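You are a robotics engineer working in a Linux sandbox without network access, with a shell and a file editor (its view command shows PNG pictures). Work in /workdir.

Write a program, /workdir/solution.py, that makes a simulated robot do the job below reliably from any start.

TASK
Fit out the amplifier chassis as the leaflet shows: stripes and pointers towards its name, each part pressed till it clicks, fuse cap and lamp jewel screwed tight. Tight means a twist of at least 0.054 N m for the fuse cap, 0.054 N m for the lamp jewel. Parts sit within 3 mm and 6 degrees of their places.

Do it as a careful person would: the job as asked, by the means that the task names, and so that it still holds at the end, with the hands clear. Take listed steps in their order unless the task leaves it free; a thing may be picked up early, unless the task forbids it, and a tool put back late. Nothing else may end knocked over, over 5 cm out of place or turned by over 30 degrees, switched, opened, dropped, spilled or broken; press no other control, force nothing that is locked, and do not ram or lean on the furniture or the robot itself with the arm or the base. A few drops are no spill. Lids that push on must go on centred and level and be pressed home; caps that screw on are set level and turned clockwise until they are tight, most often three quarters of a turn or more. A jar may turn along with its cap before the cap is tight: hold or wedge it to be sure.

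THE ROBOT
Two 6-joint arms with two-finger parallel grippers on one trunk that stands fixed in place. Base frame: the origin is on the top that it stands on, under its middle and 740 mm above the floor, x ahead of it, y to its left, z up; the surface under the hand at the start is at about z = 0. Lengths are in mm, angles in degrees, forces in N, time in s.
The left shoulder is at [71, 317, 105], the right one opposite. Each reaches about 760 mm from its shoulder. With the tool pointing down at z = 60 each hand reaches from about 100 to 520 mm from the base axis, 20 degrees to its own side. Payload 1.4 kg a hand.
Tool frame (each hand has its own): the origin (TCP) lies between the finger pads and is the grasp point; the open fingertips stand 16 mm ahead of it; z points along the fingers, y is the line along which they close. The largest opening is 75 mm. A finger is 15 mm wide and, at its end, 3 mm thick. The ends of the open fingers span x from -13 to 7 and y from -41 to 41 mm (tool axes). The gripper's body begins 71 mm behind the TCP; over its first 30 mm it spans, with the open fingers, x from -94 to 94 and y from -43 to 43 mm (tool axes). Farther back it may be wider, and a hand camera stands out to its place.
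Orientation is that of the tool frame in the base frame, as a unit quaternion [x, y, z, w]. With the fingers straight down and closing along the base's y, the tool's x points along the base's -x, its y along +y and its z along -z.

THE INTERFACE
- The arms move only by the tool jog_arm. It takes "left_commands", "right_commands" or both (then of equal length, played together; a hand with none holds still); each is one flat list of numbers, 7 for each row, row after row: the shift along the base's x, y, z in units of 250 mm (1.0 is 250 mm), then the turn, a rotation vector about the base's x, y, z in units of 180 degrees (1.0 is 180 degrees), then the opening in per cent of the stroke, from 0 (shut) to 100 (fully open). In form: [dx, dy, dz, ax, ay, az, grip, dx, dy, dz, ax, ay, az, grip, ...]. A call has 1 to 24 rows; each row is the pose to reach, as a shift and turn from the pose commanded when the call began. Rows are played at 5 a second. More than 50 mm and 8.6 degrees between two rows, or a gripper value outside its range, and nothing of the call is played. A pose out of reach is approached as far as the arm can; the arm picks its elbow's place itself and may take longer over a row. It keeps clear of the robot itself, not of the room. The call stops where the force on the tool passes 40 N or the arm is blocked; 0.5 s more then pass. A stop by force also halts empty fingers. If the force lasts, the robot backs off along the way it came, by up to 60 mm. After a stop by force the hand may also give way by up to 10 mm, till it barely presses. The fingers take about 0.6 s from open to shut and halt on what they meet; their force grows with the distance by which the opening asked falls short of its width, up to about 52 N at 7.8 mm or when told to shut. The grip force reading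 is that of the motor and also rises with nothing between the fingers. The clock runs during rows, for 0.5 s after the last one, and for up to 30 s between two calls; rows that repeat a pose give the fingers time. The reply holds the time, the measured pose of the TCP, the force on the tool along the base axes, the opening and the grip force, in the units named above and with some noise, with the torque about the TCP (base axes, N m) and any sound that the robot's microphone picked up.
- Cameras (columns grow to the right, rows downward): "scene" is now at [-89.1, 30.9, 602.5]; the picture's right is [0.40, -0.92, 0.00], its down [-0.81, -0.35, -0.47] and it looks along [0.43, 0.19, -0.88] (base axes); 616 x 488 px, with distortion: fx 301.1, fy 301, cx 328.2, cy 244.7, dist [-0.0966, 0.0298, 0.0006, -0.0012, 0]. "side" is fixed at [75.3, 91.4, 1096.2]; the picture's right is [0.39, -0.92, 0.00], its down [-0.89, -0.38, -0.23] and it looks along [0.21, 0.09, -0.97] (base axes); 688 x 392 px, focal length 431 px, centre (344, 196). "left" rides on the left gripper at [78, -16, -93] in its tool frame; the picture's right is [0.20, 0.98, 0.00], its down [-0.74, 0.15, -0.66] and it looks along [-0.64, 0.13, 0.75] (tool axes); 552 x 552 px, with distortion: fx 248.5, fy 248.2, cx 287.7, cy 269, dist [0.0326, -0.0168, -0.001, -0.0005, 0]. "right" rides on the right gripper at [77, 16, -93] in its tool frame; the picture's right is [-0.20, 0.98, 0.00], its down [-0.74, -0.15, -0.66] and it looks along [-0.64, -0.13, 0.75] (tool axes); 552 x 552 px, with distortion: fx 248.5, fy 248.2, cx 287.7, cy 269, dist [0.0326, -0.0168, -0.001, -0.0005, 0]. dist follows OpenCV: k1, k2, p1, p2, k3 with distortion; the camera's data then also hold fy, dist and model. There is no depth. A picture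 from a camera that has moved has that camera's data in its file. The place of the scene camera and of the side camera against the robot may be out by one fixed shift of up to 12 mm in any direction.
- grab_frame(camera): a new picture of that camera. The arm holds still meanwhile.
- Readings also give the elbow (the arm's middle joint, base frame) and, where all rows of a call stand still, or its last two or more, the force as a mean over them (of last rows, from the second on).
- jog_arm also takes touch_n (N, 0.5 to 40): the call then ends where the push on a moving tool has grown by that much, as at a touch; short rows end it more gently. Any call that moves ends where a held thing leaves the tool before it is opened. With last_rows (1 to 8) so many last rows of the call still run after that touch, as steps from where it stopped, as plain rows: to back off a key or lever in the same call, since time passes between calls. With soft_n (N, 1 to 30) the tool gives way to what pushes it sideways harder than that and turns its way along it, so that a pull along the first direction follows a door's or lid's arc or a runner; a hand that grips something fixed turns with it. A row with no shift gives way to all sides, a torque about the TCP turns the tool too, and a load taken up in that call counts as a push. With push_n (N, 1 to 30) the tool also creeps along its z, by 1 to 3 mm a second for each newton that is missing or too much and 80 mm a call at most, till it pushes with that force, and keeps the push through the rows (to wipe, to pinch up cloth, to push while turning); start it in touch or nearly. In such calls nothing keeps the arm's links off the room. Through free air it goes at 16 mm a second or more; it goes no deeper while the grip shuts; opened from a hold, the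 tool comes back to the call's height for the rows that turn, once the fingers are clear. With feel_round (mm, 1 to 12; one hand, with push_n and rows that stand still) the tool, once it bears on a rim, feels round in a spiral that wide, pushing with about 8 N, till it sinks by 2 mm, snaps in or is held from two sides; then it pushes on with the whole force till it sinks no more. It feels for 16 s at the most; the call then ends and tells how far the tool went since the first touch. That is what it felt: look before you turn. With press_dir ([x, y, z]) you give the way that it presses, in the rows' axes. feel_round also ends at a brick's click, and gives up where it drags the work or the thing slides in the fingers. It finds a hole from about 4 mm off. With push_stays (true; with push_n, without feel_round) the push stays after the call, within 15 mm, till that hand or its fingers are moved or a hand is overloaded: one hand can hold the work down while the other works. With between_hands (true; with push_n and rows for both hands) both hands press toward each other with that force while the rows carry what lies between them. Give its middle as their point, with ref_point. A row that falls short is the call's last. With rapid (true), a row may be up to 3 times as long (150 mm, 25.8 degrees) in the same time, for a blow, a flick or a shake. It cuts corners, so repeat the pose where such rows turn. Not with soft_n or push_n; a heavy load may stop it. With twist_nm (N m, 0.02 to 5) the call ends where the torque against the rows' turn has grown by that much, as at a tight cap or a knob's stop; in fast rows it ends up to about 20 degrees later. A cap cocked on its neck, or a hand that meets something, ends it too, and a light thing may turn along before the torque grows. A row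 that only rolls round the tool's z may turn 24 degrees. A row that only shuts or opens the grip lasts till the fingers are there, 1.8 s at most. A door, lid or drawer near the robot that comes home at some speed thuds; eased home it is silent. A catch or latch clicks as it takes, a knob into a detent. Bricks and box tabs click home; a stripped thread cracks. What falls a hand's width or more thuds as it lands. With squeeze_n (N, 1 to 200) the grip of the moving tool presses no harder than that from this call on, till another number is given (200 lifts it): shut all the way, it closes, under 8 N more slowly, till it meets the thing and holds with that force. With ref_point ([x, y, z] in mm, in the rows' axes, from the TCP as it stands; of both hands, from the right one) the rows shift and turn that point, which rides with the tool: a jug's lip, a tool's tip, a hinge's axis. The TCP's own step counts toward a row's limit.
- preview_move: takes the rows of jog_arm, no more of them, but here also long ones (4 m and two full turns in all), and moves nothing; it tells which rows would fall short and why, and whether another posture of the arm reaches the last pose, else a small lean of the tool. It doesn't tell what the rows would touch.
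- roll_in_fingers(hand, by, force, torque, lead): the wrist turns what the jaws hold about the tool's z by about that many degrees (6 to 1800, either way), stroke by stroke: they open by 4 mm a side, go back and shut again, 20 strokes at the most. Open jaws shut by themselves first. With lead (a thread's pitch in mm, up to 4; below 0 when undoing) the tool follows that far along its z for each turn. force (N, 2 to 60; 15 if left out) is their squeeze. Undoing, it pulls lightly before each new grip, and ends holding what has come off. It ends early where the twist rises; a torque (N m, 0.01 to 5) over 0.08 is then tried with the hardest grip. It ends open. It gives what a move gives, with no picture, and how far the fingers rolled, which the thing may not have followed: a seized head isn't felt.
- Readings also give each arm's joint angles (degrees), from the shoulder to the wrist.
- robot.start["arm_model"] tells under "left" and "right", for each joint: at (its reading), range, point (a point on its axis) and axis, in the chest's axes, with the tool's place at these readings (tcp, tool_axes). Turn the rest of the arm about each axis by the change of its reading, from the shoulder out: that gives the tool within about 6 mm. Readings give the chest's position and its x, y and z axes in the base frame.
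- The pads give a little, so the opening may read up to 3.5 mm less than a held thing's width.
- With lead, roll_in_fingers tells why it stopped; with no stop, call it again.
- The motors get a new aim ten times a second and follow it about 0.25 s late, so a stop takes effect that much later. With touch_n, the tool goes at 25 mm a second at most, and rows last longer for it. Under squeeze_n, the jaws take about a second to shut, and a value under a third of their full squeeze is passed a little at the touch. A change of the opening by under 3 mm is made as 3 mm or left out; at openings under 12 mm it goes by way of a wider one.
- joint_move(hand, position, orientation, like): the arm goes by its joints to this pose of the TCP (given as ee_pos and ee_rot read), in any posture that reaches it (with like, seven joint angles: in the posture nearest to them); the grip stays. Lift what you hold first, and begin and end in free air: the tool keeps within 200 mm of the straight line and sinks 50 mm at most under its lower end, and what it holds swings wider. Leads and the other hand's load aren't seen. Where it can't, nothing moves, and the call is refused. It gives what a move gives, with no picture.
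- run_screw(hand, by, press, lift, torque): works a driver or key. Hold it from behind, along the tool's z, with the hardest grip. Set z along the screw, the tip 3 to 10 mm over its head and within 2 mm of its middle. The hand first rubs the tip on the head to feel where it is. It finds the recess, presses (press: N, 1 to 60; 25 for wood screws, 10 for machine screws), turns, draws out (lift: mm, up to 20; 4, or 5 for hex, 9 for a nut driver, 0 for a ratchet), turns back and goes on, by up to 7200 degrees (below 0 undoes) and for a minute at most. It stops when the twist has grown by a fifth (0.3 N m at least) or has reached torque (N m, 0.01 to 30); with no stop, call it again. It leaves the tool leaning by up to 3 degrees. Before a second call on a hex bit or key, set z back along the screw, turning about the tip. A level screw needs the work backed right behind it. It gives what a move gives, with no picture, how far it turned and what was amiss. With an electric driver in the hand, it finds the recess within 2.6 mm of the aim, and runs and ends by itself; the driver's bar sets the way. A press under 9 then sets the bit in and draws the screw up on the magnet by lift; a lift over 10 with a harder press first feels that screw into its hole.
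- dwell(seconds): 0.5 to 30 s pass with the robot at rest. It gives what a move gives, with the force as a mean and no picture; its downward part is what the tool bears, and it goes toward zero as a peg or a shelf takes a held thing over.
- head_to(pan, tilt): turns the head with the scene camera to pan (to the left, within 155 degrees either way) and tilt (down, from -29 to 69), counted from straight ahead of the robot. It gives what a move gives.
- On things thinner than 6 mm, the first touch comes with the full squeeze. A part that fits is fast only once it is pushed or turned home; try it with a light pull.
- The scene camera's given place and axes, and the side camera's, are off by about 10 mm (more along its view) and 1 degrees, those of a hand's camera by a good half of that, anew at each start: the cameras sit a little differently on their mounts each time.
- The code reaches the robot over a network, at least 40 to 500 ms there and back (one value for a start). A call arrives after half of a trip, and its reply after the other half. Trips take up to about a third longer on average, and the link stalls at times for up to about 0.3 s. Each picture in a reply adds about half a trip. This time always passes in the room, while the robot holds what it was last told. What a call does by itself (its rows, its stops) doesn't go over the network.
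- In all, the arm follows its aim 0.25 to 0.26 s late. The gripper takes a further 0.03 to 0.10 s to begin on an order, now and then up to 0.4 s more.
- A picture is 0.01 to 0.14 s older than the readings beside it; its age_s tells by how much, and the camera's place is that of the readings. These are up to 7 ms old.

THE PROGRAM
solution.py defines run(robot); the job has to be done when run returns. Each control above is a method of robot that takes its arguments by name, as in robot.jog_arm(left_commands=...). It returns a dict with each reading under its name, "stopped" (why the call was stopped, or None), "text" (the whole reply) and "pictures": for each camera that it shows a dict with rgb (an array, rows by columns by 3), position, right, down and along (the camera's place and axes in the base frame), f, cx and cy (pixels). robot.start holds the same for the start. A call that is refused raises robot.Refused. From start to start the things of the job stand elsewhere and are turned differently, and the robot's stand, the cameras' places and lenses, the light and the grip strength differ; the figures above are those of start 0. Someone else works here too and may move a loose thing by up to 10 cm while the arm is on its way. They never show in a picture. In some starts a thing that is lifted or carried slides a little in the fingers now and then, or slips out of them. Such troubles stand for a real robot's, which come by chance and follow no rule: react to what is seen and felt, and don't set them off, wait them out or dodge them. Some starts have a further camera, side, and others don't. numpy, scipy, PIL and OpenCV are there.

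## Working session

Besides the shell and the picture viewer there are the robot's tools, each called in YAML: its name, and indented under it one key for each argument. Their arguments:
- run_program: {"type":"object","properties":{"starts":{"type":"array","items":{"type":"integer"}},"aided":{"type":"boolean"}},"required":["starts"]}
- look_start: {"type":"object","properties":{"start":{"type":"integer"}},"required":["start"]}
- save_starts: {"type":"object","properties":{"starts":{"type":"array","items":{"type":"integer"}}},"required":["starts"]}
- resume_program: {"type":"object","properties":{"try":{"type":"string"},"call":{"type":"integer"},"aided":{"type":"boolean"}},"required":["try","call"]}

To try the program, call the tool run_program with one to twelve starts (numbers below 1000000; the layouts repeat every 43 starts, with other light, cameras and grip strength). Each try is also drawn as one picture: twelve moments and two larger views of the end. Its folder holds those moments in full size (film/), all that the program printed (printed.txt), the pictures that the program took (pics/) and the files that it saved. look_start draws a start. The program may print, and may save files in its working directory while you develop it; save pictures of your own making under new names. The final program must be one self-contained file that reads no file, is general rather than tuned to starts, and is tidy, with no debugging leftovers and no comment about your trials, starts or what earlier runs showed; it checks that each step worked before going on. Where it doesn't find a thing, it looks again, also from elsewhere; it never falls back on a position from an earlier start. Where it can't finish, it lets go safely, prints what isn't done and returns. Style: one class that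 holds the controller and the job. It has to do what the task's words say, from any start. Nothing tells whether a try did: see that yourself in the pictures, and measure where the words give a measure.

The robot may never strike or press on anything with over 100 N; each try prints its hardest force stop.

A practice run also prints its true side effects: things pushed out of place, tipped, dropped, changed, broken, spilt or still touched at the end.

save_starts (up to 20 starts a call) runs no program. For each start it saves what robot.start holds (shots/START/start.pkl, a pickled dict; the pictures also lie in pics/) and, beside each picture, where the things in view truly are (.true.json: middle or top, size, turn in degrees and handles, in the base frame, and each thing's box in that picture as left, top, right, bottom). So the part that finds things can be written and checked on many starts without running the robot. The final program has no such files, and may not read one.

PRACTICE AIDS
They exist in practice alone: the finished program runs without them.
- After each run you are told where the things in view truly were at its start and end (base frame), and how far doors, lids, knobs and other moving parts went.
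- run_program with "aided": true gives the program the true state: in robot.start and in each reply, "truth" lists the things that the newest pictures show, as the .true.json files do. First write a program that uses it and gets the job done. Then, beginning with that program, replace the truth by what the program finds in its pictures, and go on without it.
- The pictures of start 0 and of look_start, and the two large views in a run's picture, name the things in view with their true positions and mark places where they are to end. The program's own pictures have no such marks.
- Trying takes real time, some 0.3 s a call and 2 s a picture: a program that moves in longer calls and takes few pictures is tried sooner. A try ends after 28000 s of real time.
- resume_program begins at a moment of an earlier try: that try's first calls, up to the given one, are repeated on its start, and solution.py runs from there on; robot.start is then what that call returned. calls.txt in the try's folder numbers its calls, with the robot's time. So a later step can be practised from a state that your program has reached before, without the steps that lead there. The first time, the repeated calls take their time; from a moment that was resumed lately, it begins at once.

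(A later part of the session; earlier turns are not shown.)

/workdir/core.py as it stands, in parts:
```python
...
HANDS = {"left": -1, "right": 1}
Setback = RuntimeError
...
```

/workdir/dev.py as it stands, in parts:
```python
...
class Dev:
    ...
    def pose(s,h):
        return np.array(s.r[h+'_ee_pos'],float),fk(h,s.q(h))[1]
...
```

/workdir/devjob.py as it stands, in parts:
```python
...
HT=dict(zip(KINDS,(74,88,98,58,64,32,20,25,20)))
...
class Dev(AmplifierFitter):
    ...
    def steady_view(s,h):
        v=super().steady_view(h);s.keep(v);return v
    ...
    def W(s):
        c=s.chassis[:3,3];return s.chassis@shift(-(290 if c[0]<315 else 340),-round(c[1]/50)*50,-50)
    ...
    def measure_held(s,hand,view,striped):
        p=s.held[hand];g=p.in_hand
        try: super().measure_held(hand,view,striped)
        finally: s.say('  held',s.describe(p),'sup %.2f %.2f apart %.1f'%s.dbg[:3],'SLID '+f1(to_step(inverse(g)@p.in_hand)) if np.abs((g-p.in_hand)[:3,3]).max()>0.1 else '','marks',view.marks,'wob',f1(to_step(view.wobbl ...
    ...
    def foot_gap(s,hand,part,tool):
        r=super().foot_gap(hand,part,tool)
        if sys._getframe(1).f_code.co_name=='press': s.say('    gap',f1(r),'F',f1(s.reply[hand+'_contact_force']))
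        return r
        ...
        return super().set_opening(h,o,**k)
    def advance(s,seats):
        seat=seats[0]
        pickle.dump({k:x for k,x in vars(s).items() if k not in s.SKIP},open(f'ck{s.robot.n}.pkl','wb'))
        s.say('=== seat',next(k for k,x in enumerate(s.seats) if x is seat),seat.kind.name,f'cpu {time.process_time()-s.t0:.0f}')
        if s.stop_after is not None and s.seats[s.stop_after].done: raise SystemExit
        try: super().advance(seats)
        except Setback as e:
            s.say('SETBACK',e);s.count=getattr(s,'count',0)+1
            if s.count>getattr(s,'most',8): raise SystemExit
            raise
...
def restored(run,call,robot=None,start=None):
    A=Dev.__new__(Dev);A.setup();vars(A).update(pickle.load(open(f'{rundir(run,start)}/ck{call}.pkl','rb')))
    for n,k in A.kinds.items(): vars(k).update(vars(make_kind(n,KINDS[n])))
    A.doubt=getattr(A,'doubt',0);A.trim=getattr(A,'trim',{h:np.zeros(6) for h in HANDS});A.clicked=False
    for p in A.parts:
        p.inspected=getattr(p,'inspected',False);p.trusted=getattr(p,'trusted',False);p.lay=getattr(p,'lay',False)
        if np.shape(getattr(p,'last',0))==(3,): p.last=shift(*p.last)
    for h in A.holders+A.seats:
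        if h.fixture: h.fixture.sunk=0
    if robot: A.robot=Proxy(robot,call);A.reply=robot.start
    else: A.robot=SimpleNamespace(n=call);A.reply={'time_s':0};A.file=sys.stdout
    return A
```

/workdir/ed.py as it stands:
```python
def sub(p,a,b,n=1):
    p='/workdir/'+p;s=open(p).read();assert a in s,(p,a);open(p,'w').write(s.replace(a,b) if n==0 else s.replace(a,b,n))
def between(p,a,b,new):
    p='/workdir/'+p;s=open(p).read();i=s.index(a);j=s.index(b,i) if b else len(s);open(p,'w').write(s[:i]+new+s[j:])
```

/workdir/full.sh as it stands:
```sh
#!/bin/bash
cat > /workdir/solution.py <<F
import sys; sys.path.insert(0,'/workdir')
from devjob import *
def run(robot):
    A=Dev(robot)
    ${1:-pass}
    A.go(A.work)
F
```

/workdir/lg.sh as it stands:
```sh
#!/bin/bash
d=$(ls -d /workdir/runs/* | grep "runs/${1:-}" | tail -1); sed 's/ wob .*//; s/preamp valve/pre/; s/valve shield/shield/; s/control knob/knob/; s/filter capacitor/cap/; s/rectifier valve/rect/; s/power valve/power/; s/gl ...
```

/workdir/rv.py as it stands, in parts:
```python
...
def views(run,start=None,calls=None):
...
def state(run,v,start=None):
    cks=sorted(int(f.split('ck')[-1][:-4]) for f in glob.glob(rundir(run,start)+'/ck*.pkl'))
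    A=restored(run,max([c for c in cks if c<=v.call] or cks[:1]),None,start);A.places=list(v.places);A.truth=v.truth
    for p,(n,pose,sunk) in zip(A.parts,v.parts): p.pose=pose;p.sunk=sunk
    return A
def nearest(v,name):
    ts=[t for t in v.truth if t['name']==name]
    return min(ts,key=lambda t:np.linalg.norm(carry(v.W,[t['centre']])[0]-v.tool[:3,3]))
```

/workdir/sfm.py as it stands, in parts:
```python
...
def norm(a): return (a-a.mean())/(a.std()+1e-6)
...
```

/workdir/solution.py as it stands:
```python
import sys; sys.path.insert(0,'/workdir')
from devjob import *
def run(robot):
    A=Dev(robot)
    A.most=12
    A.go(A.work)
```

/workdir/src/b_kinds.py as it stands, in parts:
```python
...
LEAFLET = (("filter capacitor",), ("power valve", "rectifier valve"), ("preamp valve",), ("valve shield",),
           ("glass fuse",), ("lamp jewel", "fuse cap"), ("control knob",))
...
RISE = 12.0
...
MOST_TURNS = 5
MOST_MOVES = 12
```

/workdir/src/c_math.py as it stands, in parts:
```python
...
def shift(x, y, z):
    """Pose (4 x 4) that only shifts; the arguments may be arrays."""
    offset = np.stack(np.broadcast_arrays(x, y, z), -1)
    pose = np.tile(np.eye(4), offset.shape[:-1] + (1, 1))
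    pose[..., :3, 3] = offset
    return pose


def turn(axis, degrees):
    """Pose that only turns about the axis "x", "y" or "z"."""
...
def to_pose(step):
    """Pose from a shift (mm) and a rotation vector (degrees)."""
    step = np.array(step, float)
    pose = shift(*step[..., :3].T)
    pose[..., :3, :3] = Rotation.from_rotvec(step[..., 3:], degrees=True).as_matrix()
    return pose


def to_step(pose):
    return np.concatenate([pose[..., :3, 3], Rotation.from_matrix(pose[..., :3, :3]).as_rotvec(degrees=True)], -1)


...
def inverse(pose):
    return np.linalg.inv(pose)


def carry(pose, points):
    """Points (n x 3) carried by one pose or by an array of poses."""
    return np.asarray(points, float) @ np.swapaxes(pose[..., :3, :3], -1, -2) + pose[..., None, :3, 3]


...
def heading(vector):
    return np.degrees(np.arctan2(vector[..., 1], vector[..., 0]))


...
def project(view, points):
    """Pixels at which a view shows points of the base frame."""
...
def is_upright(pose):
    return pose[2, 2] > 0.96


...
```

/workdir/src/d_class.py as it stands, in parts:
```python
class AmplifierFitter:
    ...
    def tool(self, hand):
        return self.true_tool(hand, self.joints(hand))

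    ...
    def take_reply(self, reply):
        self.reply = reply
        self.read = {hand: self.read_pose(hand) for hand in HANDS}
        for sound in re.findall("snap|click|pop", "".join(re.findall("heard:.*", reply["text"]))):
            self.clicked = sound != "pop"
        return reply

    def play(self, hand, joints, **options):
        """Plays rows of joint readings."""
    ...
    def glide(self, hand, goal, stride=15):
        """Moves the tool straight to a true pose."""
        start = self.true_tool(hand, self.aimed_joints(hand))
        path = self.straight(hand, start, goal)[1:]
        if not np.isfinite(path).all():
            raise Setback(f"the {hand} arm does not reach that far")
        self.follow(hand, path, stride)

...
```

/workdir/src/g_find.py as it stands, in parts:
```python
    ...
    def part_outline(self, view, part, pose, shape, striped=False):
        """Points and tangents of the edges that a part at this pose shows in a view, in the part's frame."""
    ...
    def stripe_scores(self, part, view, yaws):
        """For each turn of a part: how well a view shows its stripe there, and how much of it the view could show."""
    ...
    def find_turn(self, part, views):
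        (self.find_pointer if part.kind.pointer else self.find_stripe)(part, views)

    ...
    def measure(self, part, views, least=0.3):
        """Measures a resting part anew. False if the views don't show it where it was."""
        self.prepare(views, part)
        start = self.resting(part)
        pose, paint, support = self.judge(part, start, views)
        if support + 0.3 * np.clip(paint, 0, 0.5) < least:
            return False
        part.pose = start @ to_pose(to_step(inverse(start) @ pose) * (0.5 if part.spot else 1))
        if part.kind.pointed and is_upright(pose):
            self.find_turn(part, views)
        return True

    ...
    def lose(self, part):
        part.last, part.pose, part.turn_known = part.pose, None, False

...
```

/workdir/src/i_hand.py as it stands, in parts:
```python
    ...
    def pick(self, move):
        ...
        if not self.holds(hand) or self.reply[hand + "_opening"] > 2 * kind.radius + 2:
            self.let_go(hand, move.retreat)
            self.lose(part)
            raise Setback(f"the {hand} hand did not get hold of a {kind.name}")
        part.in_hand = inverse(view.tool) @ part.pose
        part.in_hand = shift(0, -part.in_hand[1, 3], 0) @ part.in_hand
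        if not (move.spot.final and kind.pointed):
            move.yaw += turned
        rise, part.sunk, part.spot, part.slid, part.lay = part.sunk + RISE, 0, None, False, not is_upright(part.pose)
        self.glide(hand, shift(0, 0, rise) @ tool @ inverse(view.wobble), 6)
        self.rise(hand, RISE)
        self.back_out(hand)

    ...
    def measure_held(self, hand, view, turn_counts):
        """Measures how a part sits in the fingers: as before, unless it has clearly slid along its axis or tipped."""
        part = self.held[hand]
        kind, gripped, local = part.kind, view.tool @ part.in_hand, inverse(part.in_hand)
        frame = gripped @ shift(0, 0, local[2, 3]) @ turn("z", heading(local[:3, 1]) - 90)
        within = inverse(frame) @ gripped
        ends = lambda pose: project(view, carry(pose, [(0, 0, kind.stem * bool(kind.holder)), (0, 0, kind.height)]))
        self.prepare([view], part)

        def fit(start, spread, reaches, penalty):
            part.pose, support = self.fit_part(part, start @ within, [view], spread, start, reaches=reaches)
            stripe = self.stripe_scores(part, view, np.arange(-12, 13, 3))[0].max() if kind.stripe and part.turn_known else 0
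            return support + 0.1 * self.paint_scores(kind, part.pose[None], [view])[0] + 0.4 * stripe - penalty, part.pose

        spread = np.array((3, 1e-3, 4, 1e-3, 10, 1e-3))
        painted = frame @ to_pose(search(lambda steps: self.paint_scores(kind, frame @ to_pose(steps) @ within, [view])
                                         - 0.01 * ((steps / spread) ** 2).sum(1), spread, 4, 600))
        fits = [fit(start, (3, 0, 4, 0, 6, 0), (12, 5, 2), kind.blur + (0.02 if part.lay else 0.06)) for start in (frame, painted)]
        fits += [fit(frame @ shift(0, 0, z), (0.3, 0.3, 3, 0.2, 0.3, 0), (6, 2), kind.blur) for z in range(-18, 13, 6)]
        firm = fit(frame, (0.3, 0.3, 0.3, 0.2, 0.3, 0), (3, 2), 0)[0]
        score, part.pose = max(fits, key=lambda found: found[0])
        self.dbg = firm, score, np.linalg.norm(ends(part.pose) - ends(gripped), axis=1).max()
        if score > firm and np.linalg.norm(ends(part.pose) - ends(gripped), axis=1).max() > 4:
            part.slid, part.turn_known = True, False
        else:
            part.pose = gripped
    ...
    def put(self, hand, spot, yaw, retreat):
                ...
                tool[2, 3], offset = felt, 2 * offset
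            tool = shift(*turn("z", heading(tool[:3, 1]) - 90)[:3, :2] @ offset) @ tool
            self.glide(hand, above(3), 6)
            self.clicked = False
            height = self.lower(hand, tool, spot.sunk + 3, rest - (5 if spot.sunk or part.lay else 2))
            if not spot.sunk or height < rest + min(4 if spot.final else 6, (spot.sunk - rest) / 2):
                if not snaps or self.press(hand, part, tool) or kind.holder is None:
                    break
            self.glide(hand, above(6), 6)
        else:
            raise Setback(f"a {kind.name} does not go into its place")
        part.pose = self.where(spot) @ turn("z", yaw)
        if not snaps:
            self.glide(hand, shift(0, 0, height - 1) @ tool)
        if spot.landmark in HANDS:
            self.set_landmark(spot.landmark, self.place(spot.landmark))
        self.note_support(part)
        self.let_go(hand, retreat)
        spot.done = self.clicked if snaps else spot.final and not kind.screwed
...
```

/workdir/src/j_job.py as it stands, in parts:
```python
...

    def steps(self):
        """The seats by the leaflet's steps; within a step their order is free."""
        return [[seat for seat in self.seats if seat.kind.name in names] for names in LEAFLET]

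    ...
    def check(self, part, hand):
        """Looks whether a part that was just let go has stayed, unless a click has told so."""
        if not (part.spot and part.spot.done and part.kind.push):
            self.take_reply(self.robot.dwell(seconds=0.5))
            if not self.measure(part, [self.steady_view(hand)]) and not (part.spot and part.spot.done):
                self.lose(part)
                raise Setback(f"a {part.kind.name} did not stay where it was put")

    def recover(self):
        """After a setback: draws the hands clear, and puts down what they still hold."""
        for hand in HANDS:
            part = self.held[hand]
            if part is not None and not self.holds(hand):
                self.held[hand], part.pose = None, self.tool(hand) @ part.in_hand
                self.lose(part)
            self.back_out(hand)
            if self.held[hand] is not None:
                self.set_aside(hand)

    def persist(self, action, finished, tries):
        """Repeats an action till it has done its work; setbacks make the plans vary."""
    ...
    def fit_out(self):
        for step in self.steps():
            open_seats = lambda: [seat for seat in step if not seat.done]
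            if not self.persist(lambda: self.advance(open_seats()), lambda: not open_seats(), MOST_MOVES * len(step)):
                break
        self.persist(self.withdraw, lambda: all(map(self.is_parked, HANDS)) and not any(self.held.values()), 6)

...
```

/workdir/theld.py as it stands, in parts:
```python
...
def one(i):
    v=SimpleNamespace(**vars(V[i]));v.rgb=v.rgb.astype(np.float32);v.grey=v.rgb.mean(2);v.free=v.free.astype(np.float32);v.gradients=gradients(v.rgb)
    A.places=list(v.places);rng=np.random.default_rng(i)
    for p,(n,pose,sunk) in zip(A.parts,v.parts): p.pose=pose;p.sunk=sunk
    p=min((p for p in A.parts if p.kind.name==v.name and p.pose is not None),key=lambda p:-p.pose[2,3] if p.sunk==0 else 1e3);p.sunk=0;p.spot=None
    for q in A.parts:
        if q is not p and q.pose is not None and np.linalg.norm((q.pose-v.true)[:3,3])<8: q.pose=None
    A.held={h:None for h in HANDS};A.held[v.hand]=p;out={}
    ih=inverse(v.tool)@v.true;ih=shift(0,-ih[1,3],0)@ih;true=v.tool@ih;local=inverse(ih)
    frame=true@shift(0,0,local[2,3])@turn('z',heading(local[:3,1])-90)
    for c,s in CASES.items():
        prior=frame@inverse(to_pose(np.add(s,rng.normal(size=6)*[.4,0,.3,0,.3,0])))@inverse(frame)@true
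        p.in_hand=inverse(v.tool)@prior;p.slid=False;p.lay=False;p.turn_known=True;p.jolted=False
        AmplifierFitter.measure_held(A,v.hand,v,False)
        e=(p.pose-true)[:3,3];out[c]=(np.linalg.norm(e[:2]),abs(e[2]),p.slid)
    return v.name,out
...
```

View /workdir/v/a.png

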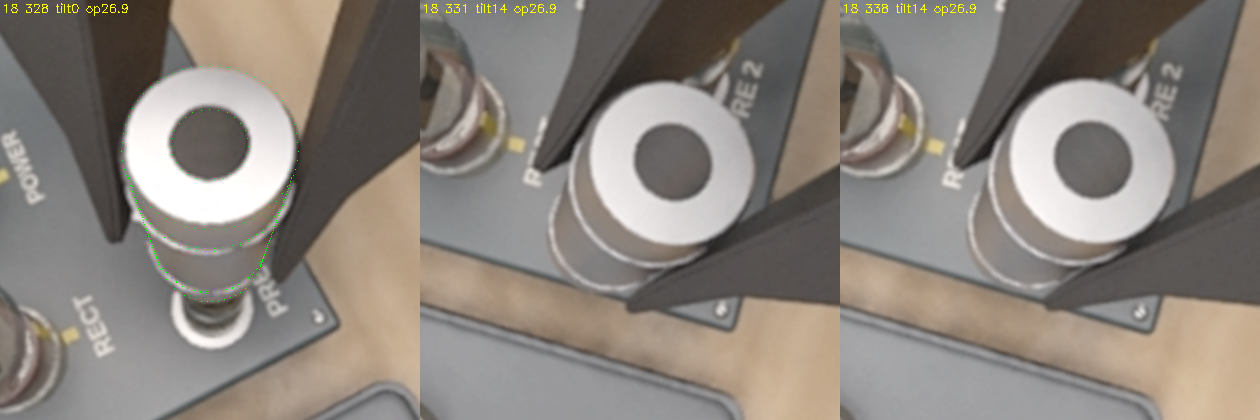

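```bash
cd /workdir && sed -n '/^def body_outline/,/^def map_cells/p;/^def make_shape/,$p' src/c_math.py
```

```text
def body_outline(kind, eye, pitch=1.5):
    """Points and tangents of a part's silhouette and rims as they show from a point in its frame."""
    profile, points, tangents = np.array(kind.profile, float), [], []
    normals = np.diff(profile, axis=0)[:, ::-1] * [1, -1]
    distance, towards = np.hypot(*eye[:2]), np.arctan2(eye[1], eye[0])
    for k, (radius, height) in enumerate(profile[1:-1]):
        angles = np.linspace(-np.pi, np.pi, int(2 * np.pi * radius / pitch) + 4, endpoint=False)
        sight = np.stack([distance * np.cos(angles) - radius, np.full_like(angles, eye[2] - height)])
        below, above = normals[k:k + 2] @ sight > 0
        angles = towards + angles[(below | above) if height in kind.rims else (below != above)]
        points.append(np.stack([radius * np.cos(angles), radius * np.sin(angles), np.full_like(angles, height)], 1))
        tangents.append(np.stack([-np.sin(angles), np.cos(angles), 0 * angles], 1))
    for low, high, normal in zip(profile, profile[1:], normals):
        cosine = normal @ (low - [0, eye[2]]) / (normal[0] * distance + 1e-9)
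        if abs(cosine) < 1:
            count = int(np.linalg.norm(high - low) / pitch) + 1
            line = low + (high - low) * (np.arange(count)[:, None] + 0.5) / count
            for angle in towards + np.arccos(cosine) * np.array([-1, 1]):
                plane = np.array([(np.cos(angle), np.sin(angle), 0), (0, 0, 1)])
                points.append(line @ plane)
                tangents.append(np.tile(unit(high - low) @ plane, (count, 1)))
    return np.vstack(points), np.vstack(tangents)


def stripe_line(kind, pitch):
    radius, low, high = kind.stripe
    return spread_along([(-radius, 0, low), (-radius, 0, high)], pitch)


def stripe_outline(kind):
    """Points and tangents of the edges of a part's stripe."""
    line, across = stripe_line(kind, 1.5), np.array([0, 1.0, 0])
    sides = [point + share * STRIPE_WIDTH * across for point in (line[1:] + line[:-1]) / 2 for share in (-0.5, 0.5)]
    ends = [end + share * STRIPE_WIDTH * across for end in line[[0, -1]] for share in (-0.25, 0, 0.25)]
    return np.array(sides + ends), np.array([(0, 0, 1.0)] * len(sides) + [across] * len(ends))


def facing_stripe(pose, views):
    """Those of the views that would look from near by at the stripe of a part with this pose."""
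    eyes = [carry(inverse(pose), view.pose[None, :3, 3])[0] for view in views]
    return [view for view, eye in zip(views, eyes) if np.linalg.norm(eye) < 280 and abs(heading(-eye)) < 45]


def behind_body(kind, points, eye):
    """Which points on a part, in its frame, the part itself hides."""
    rays = points[:, None] + unit(eye - points)[:, None] * np.geomspace(1.5, 70, 16)[:, None]
    return inside_body(kind.profile, rays, -0.3).any(1)


def map_cells(points):
def make_shape(profile, rims):
    radii, heights = np.transpose(profile)
    return SimpleNamespace(profile=profile, rims=rims, radius=radii.max(), height=heights.max(),
                           cloud=turned_points(profile, 1.3), hull=turned_points(profile, 11))


def with_fixture(kind, fixture, top):
    """The shape of a part together with the socket or holder that it stands in, up to a height."""
    radii, heights = np.transpose(kind.profile)
    low, radius = top - fixture.kind.height, fixture.kind.radius
    profile = ((0, low), (radius, low), (radius, top), (np.interp(top, heights, radii), top),
               *(point for point in kind.profile if point[1] > top))
    return SimpleNamespace(profile=profile, rims=(low, top, *kind.rims))


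def paint_dabs(kind):
    """Where a kind's colours show and where not: towards the eye, aside, height, tint, share of the score."""
    radii, heights = np.transpose(kind.profile)
    dabs = []
    for radius, low, high, tint in kind.paints:
        levels = np.linspace(low, high, 2 + int((high - low) / 14))
        share = 0.5 / len(levels) / len(kind.paints)
        for z, side in product(levels, (-1, 1)):
            beside = np.interp(z, heights, radii) + 7
            dabs.append((0.85 * radius, side * 0.5 * radius, z, TINTS.index(tint), share))
            dabs.append((0, side * beside, min(z, kind.height - 4), TINTS.index(tint), -share / 2))
    return np.array(dabs, np.float32)


def ways_to_hold(kind, styles):
    """The tool's poses in a part's frame, by style (tilt, height and depth of the grip, lowest fingertip) and azimuth."""
    tilt, grip, depth, bare = np.transpose(styles)
    tools = shift(0, 0, grip) @ turn("y", 180 - tilt) @ shift(1.5, 0, -depth)
    tips = carry(tools, [(-5, 0, 16), (5.5, 0, 16), (-17, 0, 1)])[..., 2].min(1)
    palm = carry(tools, spread_along(PALM, 5))
    beside = np.linalg.norm(palm[..., :2], axis=-1) > kind.radius + 6
    usable = (tips >= bare) & (beside | (np.abs(palm[..., 2] - kind.height / 2) > kind.height / 2 + 6)).all(1)
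    cosine, sine = np.abs(np.cos(np.radians(tilt))) + 1e-3, np.abs(np.sin(np.radians(tilt))) + 1e-3
    lengthwise = np.where(np.abs(tilt) < 90, kind.height - tips, grip + 16) + 14
    retreat = np.minimum(lengthwise / cosine, (kind.radius + 30 - depth * sine) / sine)
    cost = (np.minimum(np.abs(tilt), 70) / 45) ** 2 + (depth - kind.depth).clip(0) ** 3 / 400
    tools = turn("z", AZIMUTHS) @ tools[usable, None]
    eyes = carry(tools, [(78, 0, -93)])[..., 0, :]
    blind = np.interp(np.abs(heading(-eyes)) + (np.linalg.norm(eyes[..., :2], axis=-1) < 45) * 90, (20, 50), (0, 1))
    return SimpleNamespace(tool=tools, retreat=retreat[usable], tilt=tilt[usable], cost=cost[usable], blind=blind)


def make_kind(name, facts):
    kind = make_shape(facts["profile"], facts["rims"])
    vars(kind).update({"pointer": False, **facts}, name=name)
    kind.pointed = kind.pointer or kind.stripe is not None
    kind.dabs = paint_dabs(kind)
    styles = list(product(range(-90, 91, 10), kind.grips, [kind.depth], [kind.bare]))
    kind.grasps = ways_to_hold(kind, styles)
    styles += product([*range(-130, -40, 10), *range(50, 131, 10)], kind.side_grips, SIDE_DEPTHS, [-99])
    kind.side_grasps = ways_to_hold(kind, styles)
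    radii, heights = np.transpose(kind.profile)
    kind.width = 2 * np.interp(kind.grips + kind.side_grips, heights, radii).min()
    kind.opening = 2 * kind.radius + FINGER_GAP
    kind.hand = np.vstack([gripper_points(kind.opening), finger_points(kind.width)])
    tilts = turn("y", np.arange(80, 101)) @ shift(0, 0, -kind.height / 2)
    lowest = carry(tilts, kind.cloud)[..., 2].min(1)
    kind.lying = shift(0, 0, -lowest.max()) @ tilts[lowest.argmax()]
    kind.screwed = kind.rest > 0 and not kind.push
    return kind


def make_spot(landmark, local, sunk=0.0, fixture=None, kind=None):
    """A place for a part: its pose there and how deep it sits; a spot for one kind is that kind's seat."""
    return SimpleNamespace(landmark=landmark, local=local, sunk=sunk, fixture=fixture, kind=kind,
                           final=kind is not None, done=False)


def suits(spot, part):
    return spot.kind is part.kind if spot.final else spot.fixture.name == part.kind.holder


def middle(part):
    return carry(part.pose, [(0, 0, part.kind.height / 2)])[0]


def overlap(part, other):
    """Whether a part sticks deep in another, other than a cover on what it covers."""
    if part.kind.holder is None and part.spot and part.spot.final:
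        return part.kind is other.kind and part.spot is other.spot
    body = carry(inverse(other.pose) @ part.pose, part.kind.hull * 0.7 + [0, 0, 0.15 * part.kind.height])
    return inside_body(other.kind.profile, body).mean() > 0.15


def level(kind, pose):
    """A level frame in the middle of a part with this pose; its x points the way that the part leans."""
    return shift(*carry(pose, [(0, 0, kind.height / 2)])[0]) @ turn("z", heading(pose[:3, 2]))


def is_upright(pose):
    return pose[2, 2] > 0.96


def turn_costs(here, there):
    """From the costs of all grasps at two places: those of each move, by hand, style, azimuth and turn on the way."""
    count = len(AZIMUTHS)
    return here[..., None] + there[..., (np.arange(count)[:, None] + np.arange(count)) % count]
```

```bash
cd /workdir && time python3 theld.py
```

```text
filter c  23 none   0/0   none2   0/0   z4 100/0   z8 100/0   z16 100/0   x3  39/61  t8 100/0   t-8 100/0  
power va  28 none   0/0   none2   0/0   z4  71/0   z8 100/0   z16 100/0   x3  50/57  t8  86/50  t-8  93/25 
preamp v  59 none   0/0   none2   2/2   z4  24/12  z8  66/42  z16  78/29  x3  20/88  t8  12/93  t-8  22/88 
rectifie  31 none   3/0   none2   3/0   z4  84/6   z8 100/6   z16 100/0   x3  55/42  t8  74/35  t-8  84/23 
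valve sh  22 none   5/0   none2   0/0   z4  91/0   z8  95/5   z16 100/5   x3  18/82  t8  91/9   t-8  77/23 
glass fu  14 none   0/0   none2   0/0   z4   0/0   z8   0/100 z16  21/86  x3   0/71  t8  14/93  t-8   0/100
fuse cap  19 none   0/0   none2   0/0   z4  58/0   z8  89/11  z16 100/0   x3  89/5   t8  11/37  t-8  42/53 
lamp jew   8 none   0/0   none2   0/0   z4 100/0   z8 100/0   z16 100/0   x3  88/0   t8  50/12  t-8  62/25 
control   25 none   0/0   none2   0/0   z4  52/4   z8 100/0   z16 100/0   x3  88/4   t8  56/28  t-8  64/24 
real	9m13.713s
user	18m12.576s
sys	0m1.087s
```

```bash
cd /workdir && for d in runs/03[2-7]_start*; do b=$(basename $d); W=250 ./lg.sh "$b\$" | awk -v b=$b '/PICK/{lay=($0 ~ / head /)?"LAY":"up"} /SLID/{print b,lay,$0}' ; done | sed 's/ held / /; s/ at \[[^]]*\] yaw [-0-9.]*//; s/ marks.*//; s/ apart [0-9.]*//; s/ foot [-0-9]*//; s/_start/:/; s/ [0-9]*s / /' | grep " up " | cut -c1-140
```

```text
033:1 up  107 cap tilt 0.5 | err [-0.1 0.6 0.4] T 6 tilt 0 sup 0.14 0.51 SLID [0.3 0.8 -18.1 0.7 -0.3 0]
033:1 up  822 knob tilt 0.8 | err [-0.2 1.2 -0.2] T 28 tilt 1 sup 0.20 0.34 SLID [-2.5 2.9 0.3 0.7 0.6 0]
033:10 up  504 pre tilt 9.7 | err [0.3 5.7 0.1] T 1 tilt 0 sup 0.19 0.29 SLID [0 10.8 0.2 9.5 0 0]
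033:10 up  606 pre tilt 8.9 | err [0.2 0.7 0.1] T -99 tilt 9 sup 0.22 0.33 SLID [0 -8.7 2.1 -8.7 0 0]
033:16 up  528 shield tilt 1.3 | err [0.1 -1.2 -1.3] T 34 tilt 0 sup 0.16 0.28 SLID [-0.1 -0.4 13.4 1.3 -0.5 0]
033:5 up  468 shield tilt 0.5 | err [-0.7 -1.6 -0.7] T 60 tilt 1 sup 0.05 0.28 SLID [-3.2 0 -3.8 0 -0.6 0]
033:8 up  230 rect tilt 0.7 | err [-0.3 -0.2 -0.2] T 1 tilt 0 sup 0.23 0.42 SLID [-0.1 -0.1 -6.9 0.5 -0.4 0]
033:8 up  450 shield tilt 1.4 | err [-0.1 0.5 0.4] T 79 tilt 1 sup 0.14 0.36 SLID [-1.4 0.5 -4.7 0.4 1.2 0]
035:11 up  384 rect tilt 0.6 | err [-0.6 -0.1 0.5] T 1 tilt 3 sup 0.45 0.66 SLID [-0.3 0.2 -8.2 0.1 0.2 -4.9]
035:11 up 1013 knob tilt 0.5 | err [-0.4 -0.4 0.2] T -41 tilt 0 sup 0.15 0.26 SLID [-1.2 -3.8 -0.3 0.4 -0.1 0]
035:18 up  797 knob tilt 0.7 | err [0.8 -1.7 -0.9] T -14 tilt 1 sup 0.17 0.36 SLID [0.8 -5.2 -1.9 -0.8 -0.1 0]
035:18 up  924 knob tilt 0.3 | err [-0.7 0.7 -0.1] T 18 tilt 1 sup 0.19 0.28 SLID [-2.6 3.1 -0.1 0.2 0.2 0]
035:20 up  858 knob tilt 2 | err [0.8 -0.9 0.6] T 6 tilt 1 sup 0.15 0.33 SLID [3.4 -6.4 -0.7 -1.6 -0.9 0]
035:28 up  242 power tilt 0.3 | err [0 1.9 -1.8] T -40 tilt 0 sup 0.41 0.41 SLID [-0.6 0.7 -2.5 0.4 0.2 0]
035:32 up 1122 knob tilt 0.2 | err [0.2 0.2 1.2] T -19 tilt 0 sup 0.33 0.39 SLID [0.3 0.3 3 0.1 -0.2 0]
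037:15 up  133 power tilt 0.3 | err [1 -1 -1.9] T 0 tilt 0 sup 0.69 0.69 SLID [0.8 -0.8 -2.2 -0.4 -0.3 -2.9]
037:18 up  328 shield tilt 14.5 | err [-3.3 -3.8 2.8] T 37 tilt 0 sup 0.40 0.47 SLID [-12.9 -4.6 3.7 -4.8 13.4 0]
037:20 up  472 shield tilt 0.3 | err [1.7 0.2 -1] T 29 tilt 2 sup 0.27 0.28 SLID [0.6 -0.4 -2.3 0.3 -0.5 0]
037:28 up  944 fuse cap tilt 1.1 | err [0.6 0.4 2.8] T -154 tilt 2 sup 0.26 0.35 SLID [-3.6 -4.3 3.4 0.7 -0.6 0]
037:32 up  203 power tilt 0.2 | err [1.5 -0.4 -0.7] T -1 tilt 0 sup 0.79 0.81 SLID [0.4 -0.1 -1.9 0.1 -0.1 -1.5]
```

```bash
cd /workdir && cat src/e_plan.py && cat ed.py
```

```text
    # ------------------------------------------------------------ keeping clear

    def furniture(self):
        """Clouds of points on all that stands on the table apart from the parts."""
        clouds = [carry(self.chassis, box_points(*box, top, top, 1.3)) for *box, top in FURNITURE]
        leaflet = box_points(185, 345, -330, 220, 0, 0, 1.3)
        leaflet[:, 2] = np.minimum((leaflet[:, 0] - 175) * 2.2, 280) - CHASSIS_TOP
        clouds.append(carry(self.chassis, leaflet))
        for spot in self.seats + self.holders:
            if spot.fixture:
                clouds.append(carry(self.fixture_pose(spot), spot.fixture.kind.cloud))
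        for tray in map(self.place, HANDS):
            x, y = TRAY_HALF
            floor = box_points(-x, x, -y, y, TRAY_FLOOR, TRAY_FLOOR, 1.3)
            floor[(np.abs(floor[:, :2]) > (x - 7, y - 7)).any(1), 2] = TRAY_RIM
            clouds.append(carry(tray, floor))
        clouds.append(turned_points([(55, 700), (0, 700)], 1.3))
        return clouds

    def obstacles(self, hand, without=()):
        """Height layers of everything that this hand must keep clear of."""
        clouds = self.furniture()
        for other, base in self.base.items():
            radius, height = (62, 150) if other == hand else (100, 450)
            clouds.append(turned_points([(radius, height), (0, height)], 1.3) + [*base[:2], 0])
            clouds.append(box_points(-45, 45, -110, 110, 8, 8, 1.3) + [*base[:2], 0])
        for part in self.parts:
            if part.pose is not None and all(part is not other for other in (*without, *self.held.values())):
                clouds.append(carry(part.pose, part.kind.cloud))
        clouds += self.unseen
        return height_layers(clouds)

    def hand_points(self, hand):
        """Points on the hand and on what it holds, in the tool frame."""
        part = self.held[hand]
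        if part is None:
            return gripper_points(self.opening[hand])
        return np.vstack([gripper_points(self.reply[hand + "_opening"]), carry(part.in_hand, part.kind.hull)])

    def route(self, hand, goal, layers):
        """Joint angles along a way to a goal that keeps well clear, or None."""
        start, points = self.aimed_joints(hand), self.hand_points(hand)
        ends = clearance(layers, self.true_tool(hand, np.array([start, goal])), points)
        low, high = self.joint_range(hand)
        best = (np.inf, None, -99)
        for count, wildness in ((1, 0.0), (60, 0.5), (120, 1.0), (240, 1.6), (300, 1.0), (300, 2.2)):
            lift = np.array([0, -14, -4, -4, 0, 0]) * self.rng.uniform(0, 2, (count, 2, 1))
            noise = self.rng.normal(size=(count, 2, 6)) * [4, 4, 9, 9, 4, 8]
            shares = np.sort(self.rng.uniform(-0.3, 1.3, (count, 2, 1)).clip(0, 1), 1)
            vias = np.clip(start + shares * (goal - start) + wildness * (lift + noise), low + 3, high - 3)
            vias[..., 2] = np.maximum(vias[..., 2], 36)
            paths = np.concatenate([np.tile(start, (count, 1, 1)), vias, np.tile(goal, (count, 1, 1))], 1)
            steps = np.diff(paths, axis=1)
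            share = (np.arange(12)[:, None] + 0.5) / 12
            room = clearance(layers, self.true_tool(hand, paths[:, :3, None] + steps[:, :, None] * share), points)
            lengths = np.linalg.norm(steps * [6, 6, 5, 4, 3, 1.5], axis=-1)
            risk = np.where(room < 0, 200 - 10 * room, (1 - room / MARGINS[-1]) ** 2 * 30)
            costs = ((lengths + 5) * (1 + risk.mean(-1))).sum(1)
            k = costs.argmin()
            if costs[k] < best[0]:
                best = (costs[k], paths[k, 1:], room[k].min())
            if best[2] >= (MARGINS[-1] if count == 1 else min(20, *ends)):
                break
        return best[1] if best[2] >= min(4, *ends) else None

    def travel(self, hand, goal, layers=None):
        """Takes the arm through free air to these joint angles, the other arm out of its way."""
        other = self.other(hand)
        if not np.isfinite(goal).all():
            raise Setback(f"the {hand} arm does not reach that far")
        if not np.array_equal(goal, PARKED) and not self.is_parked(other):
            self.travel(other, PARKED)
        if self.held[hand] is None:
            self.trim[hand] = np.zeros(6)
        path = self.route(hand, goal, self.obstacles(hand) if layers is None else layers)
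        if path is None:
            raise Setback(f"no free way for the {hand} arm")
        self.follow(hand, path, 35)

    def is_parked(self, hand):
        return np.abs(self.joints(hand) - PARKED).max() < 5

    def other(self, hand):
        return next(other for other in HANDS if other != hand)

    def rise(self, hand, height):
        """Lifts the hand straight up, as far as the arm reaches."""
        start = self.true_tool(hand, self.aimed_joints(hand))
        goals = shift(0, 0, np.linspace(0, height, 13)) @ start
        within = np.cumprod(self.joint_room(hand, self.joints_for(hand, goals[1:])) > 0.5).sum()
        if within:
            self.glide(hand, goals[within])

    def back_out(self, hand):
        """Draws the hand straight out of a tight place: up, or if it is empty also back along its fingers."""
        start = self.true_tool(hand, self.aimed_joints(hand))
        ways = unit([0, 0, 1] - np.outer([0] if self.held[hand] else [0, 1, 9], start[:3, 2]))
        goals = shift(*np.multiply.outer(ways.T, np.arange(0, 90, 6))) @ start
        room = clearance(self.obstacles(hand), goals, self.hand_points(hand)).clip(None, 10)
        within = np.cumprod(self.joint_room(hand, self.joints_for(hand, goals)) > 0.5, 1)
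        room = np.where(within, room, room[:, :1] - 1)
        way = room.sum(1).argmax()
        if room[way].argmax():
            self.glide(hand, goals[way, room[way].argmax()], 8)

    def look_at(self, hand, point, distance, earlier=(), without=(), side=None):
        """Takes a view of a point from about this distance: from a given side, or from elsewhere than the earlier views."""
        count = 5000
        uniform = lambda low, high: self.rng.uniform(low, high, count)
        swing = heading(np.asarray(point) - self.base[hand])
        tools = (turn("z", swing + uniform(-25, 25)) @ turn("y", 180 - uniform(-10, 50)) @ turn("x", uniform(-25, 25))
                 @ turn("z", uniform(-110, 110)))
        ranges = distance * uniform(0.85, 1.0) ** self.rng.choice([1, -1, -4], count)
        aside = uniform(-1, 1)
        sights = (turn("y", -uniform(8, 30)) @ turn("x", 15 * aside))[:, :3, 2] * ranges[:, None]
        mount = self.camera_mount(hand)[:3, 3]
        tools[:, :3, 3] = point - np.einsum("nij,nj->ni", tools[:, :3, :3], mount + sights)
        joints = self.joints_for(hand, tools)
        usable = self.joint_room(hand, joints) > 3
        tools, joints, ranges, aside = tools[usable], joints[usable], ranges[usable], aside[usable]
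        layers = self.obstacles(hand)
        room = clearance(layers, tools, self.hand_points(hand))
        rays = unit(carry(tools, [mount])[:, 0] - point)
        line = point + rays[:, None] * np.linspace(25, distance * 0.8, 20)[:, None]
        blocking = self.obstacles(hand, without)[2] if without else layers[2]
        apart = lambda way: np.degrees(np.arccos((rays @ unit(way)).clip(-1, 1)))
        cost = (((apart([0, 0, 1]) - 28 if side is None else apart(side)) / 12) ** 2 + (np.log(ranges / distance) / 0.2) ** 2
                + 0.5 * aside ** 2 + (MARGINS[-1] - room) / 5 + (line[..., 2] < blocking[map_cells(line)]).sum(1)
                + np.linalg.norm((joints - self.joints(hand)) * [1, 1, 1, 1, 1, 0.5], axis=1) / 60)
        for view in earlier:
            cost += (12 if side is None else 3) * np.exp(-(apart(view.pose[:3, 3] - point) / 28) ** 2)
        cost[room < 14] = np.inf
        if not np.isfinite(cost).any():
            raise Setback(f"the {hand} camera finds no place to look from")
        self.travel(hand, joints[cost.argmin()], layers)
        self.take_reply(self.robot.dwell(seconds=0.5))
        return self.steady_view(hand)
def sub(p,a,b,n=1):
    p='/workdir/'+p;s=open(p).read();assert a in s,(p,a);open(p,'w').write(s.replace(a,b) if n==0 else s.replace(a,b,n))
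def between(p,a,b,new):
    p='/workdir/'+p;s=open(p).read();i=s.index(a);j=s.index(b,i) if b else len(s);open(p,'w').write(s[:i]+new+s[j:])
```

```bash
cd /workdir && cp -r src src_v5 && cat > /tmp/e1.py <<'F'
import sys; sys.path.insert(0,'/workdir')
from ed import *
# held measurement
sub('src/i_hand.py','''        ends = lambda pose: project(view, carry(pose, [(0, 0, kind.stem * bool(kind.holder)), (0, 0, kind.height)]))
''','''        ends = lambda pose: project(view, carry(pose, [(0, 0, kind.stem * bool(kind.holder)), (0, 0, kind.height)]))
        shown = lambda pose: len(self.part_outline(view, part, pose, kind)[0]) + 1
''')
sub('src/i_hand.py','''            stripe = self.stripe_scores(part, view, np.arange(-12''','''            support *= min(shown(part.pose) / shown(gripped), 1) ** 0.5
            stripe = self.stripe_scores(part, view, np.arange(-12''')
sub('src/i_hand.py','''        spread = np.array((3, 1e-3, 4, 1e-3, 10, 1e-3))
''','''        tipping = 6 if part.shaky else 0.5
        spread = np.array((3, 1e-3, 4, 1e-3, 1.6 * tipping, 1e-3))
''')
sub('src/i_hand.py','fit(start, (3, 0, 4, 0, 6, 0),','fit(start, (3, 0, 4, 0, tipping, 0),')
sub('src/i_hand.py','''        rise, part.sunk, part.spot, part.slid, part.lay = part.sunk + RISE, 0, None, False, not is_upright(part.pose)
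''','''        self.clicked, rise = bool(part.spot and part.spot.final), part.sunk + RISE
        part.sunk, part.spot, part.slid = 0, None, False
        part.shaky = part.lay = not is_upright(part.pose)
''')
sub('src/i_hand.py','''            self.glide(hand, above(6), 6)
        else:
''','''            askew, part.shaky = np.linalg.norm(self.foot_gap(hand, part, tool)[:2]) > 5, True
            self.glide(hand, above(6), 6)
            if askew:
                raise Setback(f"a {kind.name} is pushed aside at its place")
        else:
''')
# stripe
sub('src/c_math.py','abs(heading(-eye)) < 45]','abs(heading(-eye)) < 38]')
sub('src/g_find.py','''        part.pose = start @ to_pose(to_step(inverse(start) @ pose) * (0.5 if part.spot else 1))
        if part.kind.pointed and is_upright(pose):
            self.find_turn(part, views)
''','''        part.pose = pose
        if part.kind.pointed and is_upright(pose):
            self.find_turn(part, views)
        if part.spot:
            part.pose = shift(*(start - pose)[:3, 3] / 2) @ part.pose
''')
# pops
sub('src/d_class.py','''        for sound in re.findall("snap|click|pop", "".join(re.findall("heard:.*", reply["text"]))):
            self.clicked = sound != "pop"
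''','''        for sound in re.findall("snap|click|pop", "".join(re.findall("heard:.*", reply["text"]))):
            if sound == "pop" and not (self.clicked and any(self.held.values())):
                self.unseat()
            self.clicked = sound != "pop"
''')
sub('src/j_job.py','''    def recover(self):
''','''    def unseat(self):
        """Notes that a part has come out of its seat again: the one that is nearest to a hand."""
        seated = [part for part in self.parts if part.kind.push and is_seated(part)]
        if seated:
            part = min(seated, key=lambda part: min(np.linalg.norm((part.pose - self.tool(hand))[:2, 3]) for hand in HANDS))
            part.spot.done = False
            self.lose(part)

    def recover(self):
''')
between('src/j_job.py','    def steps(self):','    def advance(','''    def open_seats(self):
        """The empty seats of the first of the leaflet's steps that isn't done; within a step their order is free."""
        steps = ([seat for seat in self.seats if seat.kind.name in names and not seat.done] for names in LEAFLET)
        return next(filter(None, steps), [])

    def loose_parts(self):
        return [part for part in self.parts if not is_seated(part)]

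''')
between('src/j_job.py','        for step in self.steps():','        self.persist(self.withdraw','''        filled = lambda: sum(seat.done for seat in self.seats)
        for count in range(filled() + 1, len(self.seats) + 1):
            if not self.persist(lambda: self.advance(self.open_seats()), lambda: filled() >= count, MOST_MOVES):
                break
''')
sub('src/j_job.py','''        if not (part.spot and part.spot.done and part.kind.push):''','''        if not (is_seated(part) and part.kind.push):''')
sub('src/j_job.py','''[self.steady_view(hand)]) and not (part.spot and part.spot.done):''','''[self.steady_view(hand)]) and not is_seated(part):''')
sub('src/c_math.py','''def middle(part):''','''def is_seated(part):
    return part.pose is not None and part.spot is not None and part.spot.done


def middle(part):''')
sub('src/b_const.py','MOST_MOVES = 12','MOST_MOVES = 24')
sub('src/b_kinds.py','MOST_MOVES = 12','MOST_MOVES = 24') if False else None
F
sed -i "s#sub('src/b_const.py','MOST_MOVES = 12'#sub('src/b_kinds.py','MOST_MOVES = 12'#" /tmp/e1.py; grep -l MOST_MOVES src/*.py; python3 /tmp/e1.py && python3 build.py && sed -i "s/p.lay=getattr(p,'lay',False)/p.lay=getattr(p,'lay',False);p.shaky=getattr(p,'shaky',p.lay)/" devjob.py && sed -i 's/p.jolted=False/p.shaky=c[0]=="t"/' theld.py && grep -n "part.spot and part.spot.done\|spot.done" src/*.py
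```

```text
src/b_kinds.py
src/j_job.py
src/c_math.py:457:    return part.pose is not None and part.spot is not None and part.spot.done
src/i_hand.py:143:        part.spot.done = self.press(hand, part, tool)
src/i_hand.py:194:        spot.done = self.clicked if snaps else spot.final and not kind.screwed
src/i_hand.py:195:        if snaps and not spot.done:
src/j_job.py:110:            part.spot.done = False
```

```bash
cd /workdir && cat > t43.py <<'F'
# replay measure_held on logged views: run start call kind [shaky]
from rv import *
import sys
run,st,call=map(int,sys.argv[1:4]);name=sys.argv[4]
for v in views(run,st,[call]):
  for shaky in (False,True):
    A=state(run,v,st);A.reply={'time_s':0}
    p=min((p for p in A.parts if p.kind.name==name and p.pose is not None and not is_seated(p)),key=lambda p:np.linalg.norm(p.pose[:3,3]-v.tool[:3,3]))
    t=nearest(v,name);true=shift(*carry(v.W,[t['centre']])[0])@turn('z',t['yaw']+90+heading(v.W[:3,0]))@shift(0,0,-devjob.HT[name]/2-1)
    for q in A.parts:
        if q.kind.name==name and q.pose is not None and np.linalg.norm((q.pose-true)[:3,3])<30: p=q
    for k in range(6):
        p.in_hand=inverse(v.tool)@true@to_pose(A.rng.normal(size=6)*[.8,.8,.5,.4,.4,0]);p.sunk=0;p.spot=None;p.lay=False;p.shaky=shaky;p.slid=False
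        A.held={h:None for h in HANDS};A.held[v.hand]=p;A.measure_held(v.hand,v,False)
F
python3 t43.py 37 18 328 "valve shield" | cut -c1-200; time python3 theld.py "valve sh" "rect"
```

```text
 312     0s   held valve shield at [-70.1 120.2 82.3] yaw 37.0 tilt 0.6 | err [0.2 0.3 -0.7] true yaw 37 tilt 0 foot 83 sup 0.44 0.43 apart 1.0  marks 5 wob [-0.6 0.5 0.0 -0.0 -0.0 0.1]
 312     0s   held valve shield at [-70.1 120.9 81.2] yaw 37.0 tilt 0.7 | err [-0.0 0.5 -1.8] true yaw 37 tilt 0 foot 83 sup 0.42 0.41 apart 1.8  marks 5 wob [-0.6 0.5 0.0 -0.0 -0.0 0.1]
 312     0s   held valve shield at [-72.0 120.1 81.9] yaw 37.0 tilt 0.7 | err [-1.6 0.0 -1.1] true yaw 37 tilt 0 foot 83 sup 0.35 0.40 apart 3.9  marks 5 wob [-0.6 0.5 0.0 -0.0 -0.0 0.1]
 312     0s   held valve shield at [-68.8 120.1 81.7] yaw 37.0 tilt 1.1 | err [0.8 -0.4 -1.3] true yaw 37 tilt 0 foot 83 sup 0.34 0.39 apart 2.1  marks 5 wob [-0.6 0.5 0.0 -0.0 -0.0 0.1]
 312     0s   held valve shield at [-70.4 119.1 79.0] yaw 37.0 tilt 0.3 | err [-0.4 -1.1 -4.0] true yaw 37 tilt 0 foot 83 sup 0.37 0.39 apart 4.0 SLID [0.1 0.4 -3.2 0.2 0.1 -0.0] marks 5 wob [-0.6 0.5
 312     0s   held valve shield at [-70.4 119.7 82.2] yaw 37.0 tilt 0.1 | err [-0.5 -0.3 -0.8] true yaw 37 tilt 0 foot 83 sup 0.43 0.42 apart 2.2  marks 5 wob [-0.6 0.5 0.0 -0.0 -0.0 0.1]
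 312     0s   held valve shield at [-70.1 120.2 82.3] yaw 37.0 tilt 0.6 | err [0.2 0.3 -0.7] true yaw 37 tilt 0 foot 83 sup 0.44 0.43 apart 1.0  marks 5 wob [-0.6 0.5 0.0 -0.0 -0.0 0.1]
 312     0s   held valve shield at [-70.1 120.9 81.2] yaw 37.0 tilt 0.7 | err [-0.0 0.5 -1.8] true yaw 37 tilt 0 foot 83 sup 0.42 0.41 apart 1.8  marks 5 wob [-0.6 0.5 0.0 -0.0 -0.0 0.1]
 312     0s   held valve shield at [-72.0 120.1 81.9] yaw 37.0 tilt 0.7 | err [-1.6 0.0 -1.1] true yaw 37 tilt 0 foot 83 sup 0.35 0.40 apart 3.9  marks 5 wob [-0.6 0.5 0.0 -0.0 -0.0 0.1]
 312     0s   held valve shield at [-68.8 120.1 81.7] yaw 37.0 tilt 1.1 | err [0.8 -0.4 -1.3] true yaw 37 tilt 0 foot 83 sup 0.34 0.39 apart 2.1  marks 5 wob [-0.6 0.5 0.0 -0.0 -0.0 0.1]
 312     0s   held valve shield at [-70.4 119.1 79.0] yaw 37.0 tilt 0.3 | err [-0.4 -1.1 -4.0] true yaw 37 tilt 0 foot 83 sup 0.37 0.39 apart 4.0 SLID [0.1 0.4 -3.2 0.2 0.1 -0.0] marks 5 wob [-0.6 0.5
 312     0s   held valve shield at [-70.4 119.7 82.2] yaw 37.0 tilt 0.1 | err [-0.5 -0.3 -0.8] true yaw 37 tilt 0 foot 83 sup 0.43 0.42 apart 20.9  marks 5 wob [-0.6 0.5 0.0 -0.0 -0.0 0.1]
rectifie  31 none   0/0   none2   3/0   z4  77/0   z8 100/0   z16 100/0   x3  45/48  t8  74/35  t-8  90/16 
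valve sh  22 none   0/0   none2   0/0   z4  91/0   z8  95/5   z16 100/5   x3  18/86  t8  91/9   t-8  82/23 
real	4m6.357s
user	8m6.560s
sys	0m0.640s
```

```bash
cd /workdir && ./full.sh "A.most=12"
```

```text
(no output)
```

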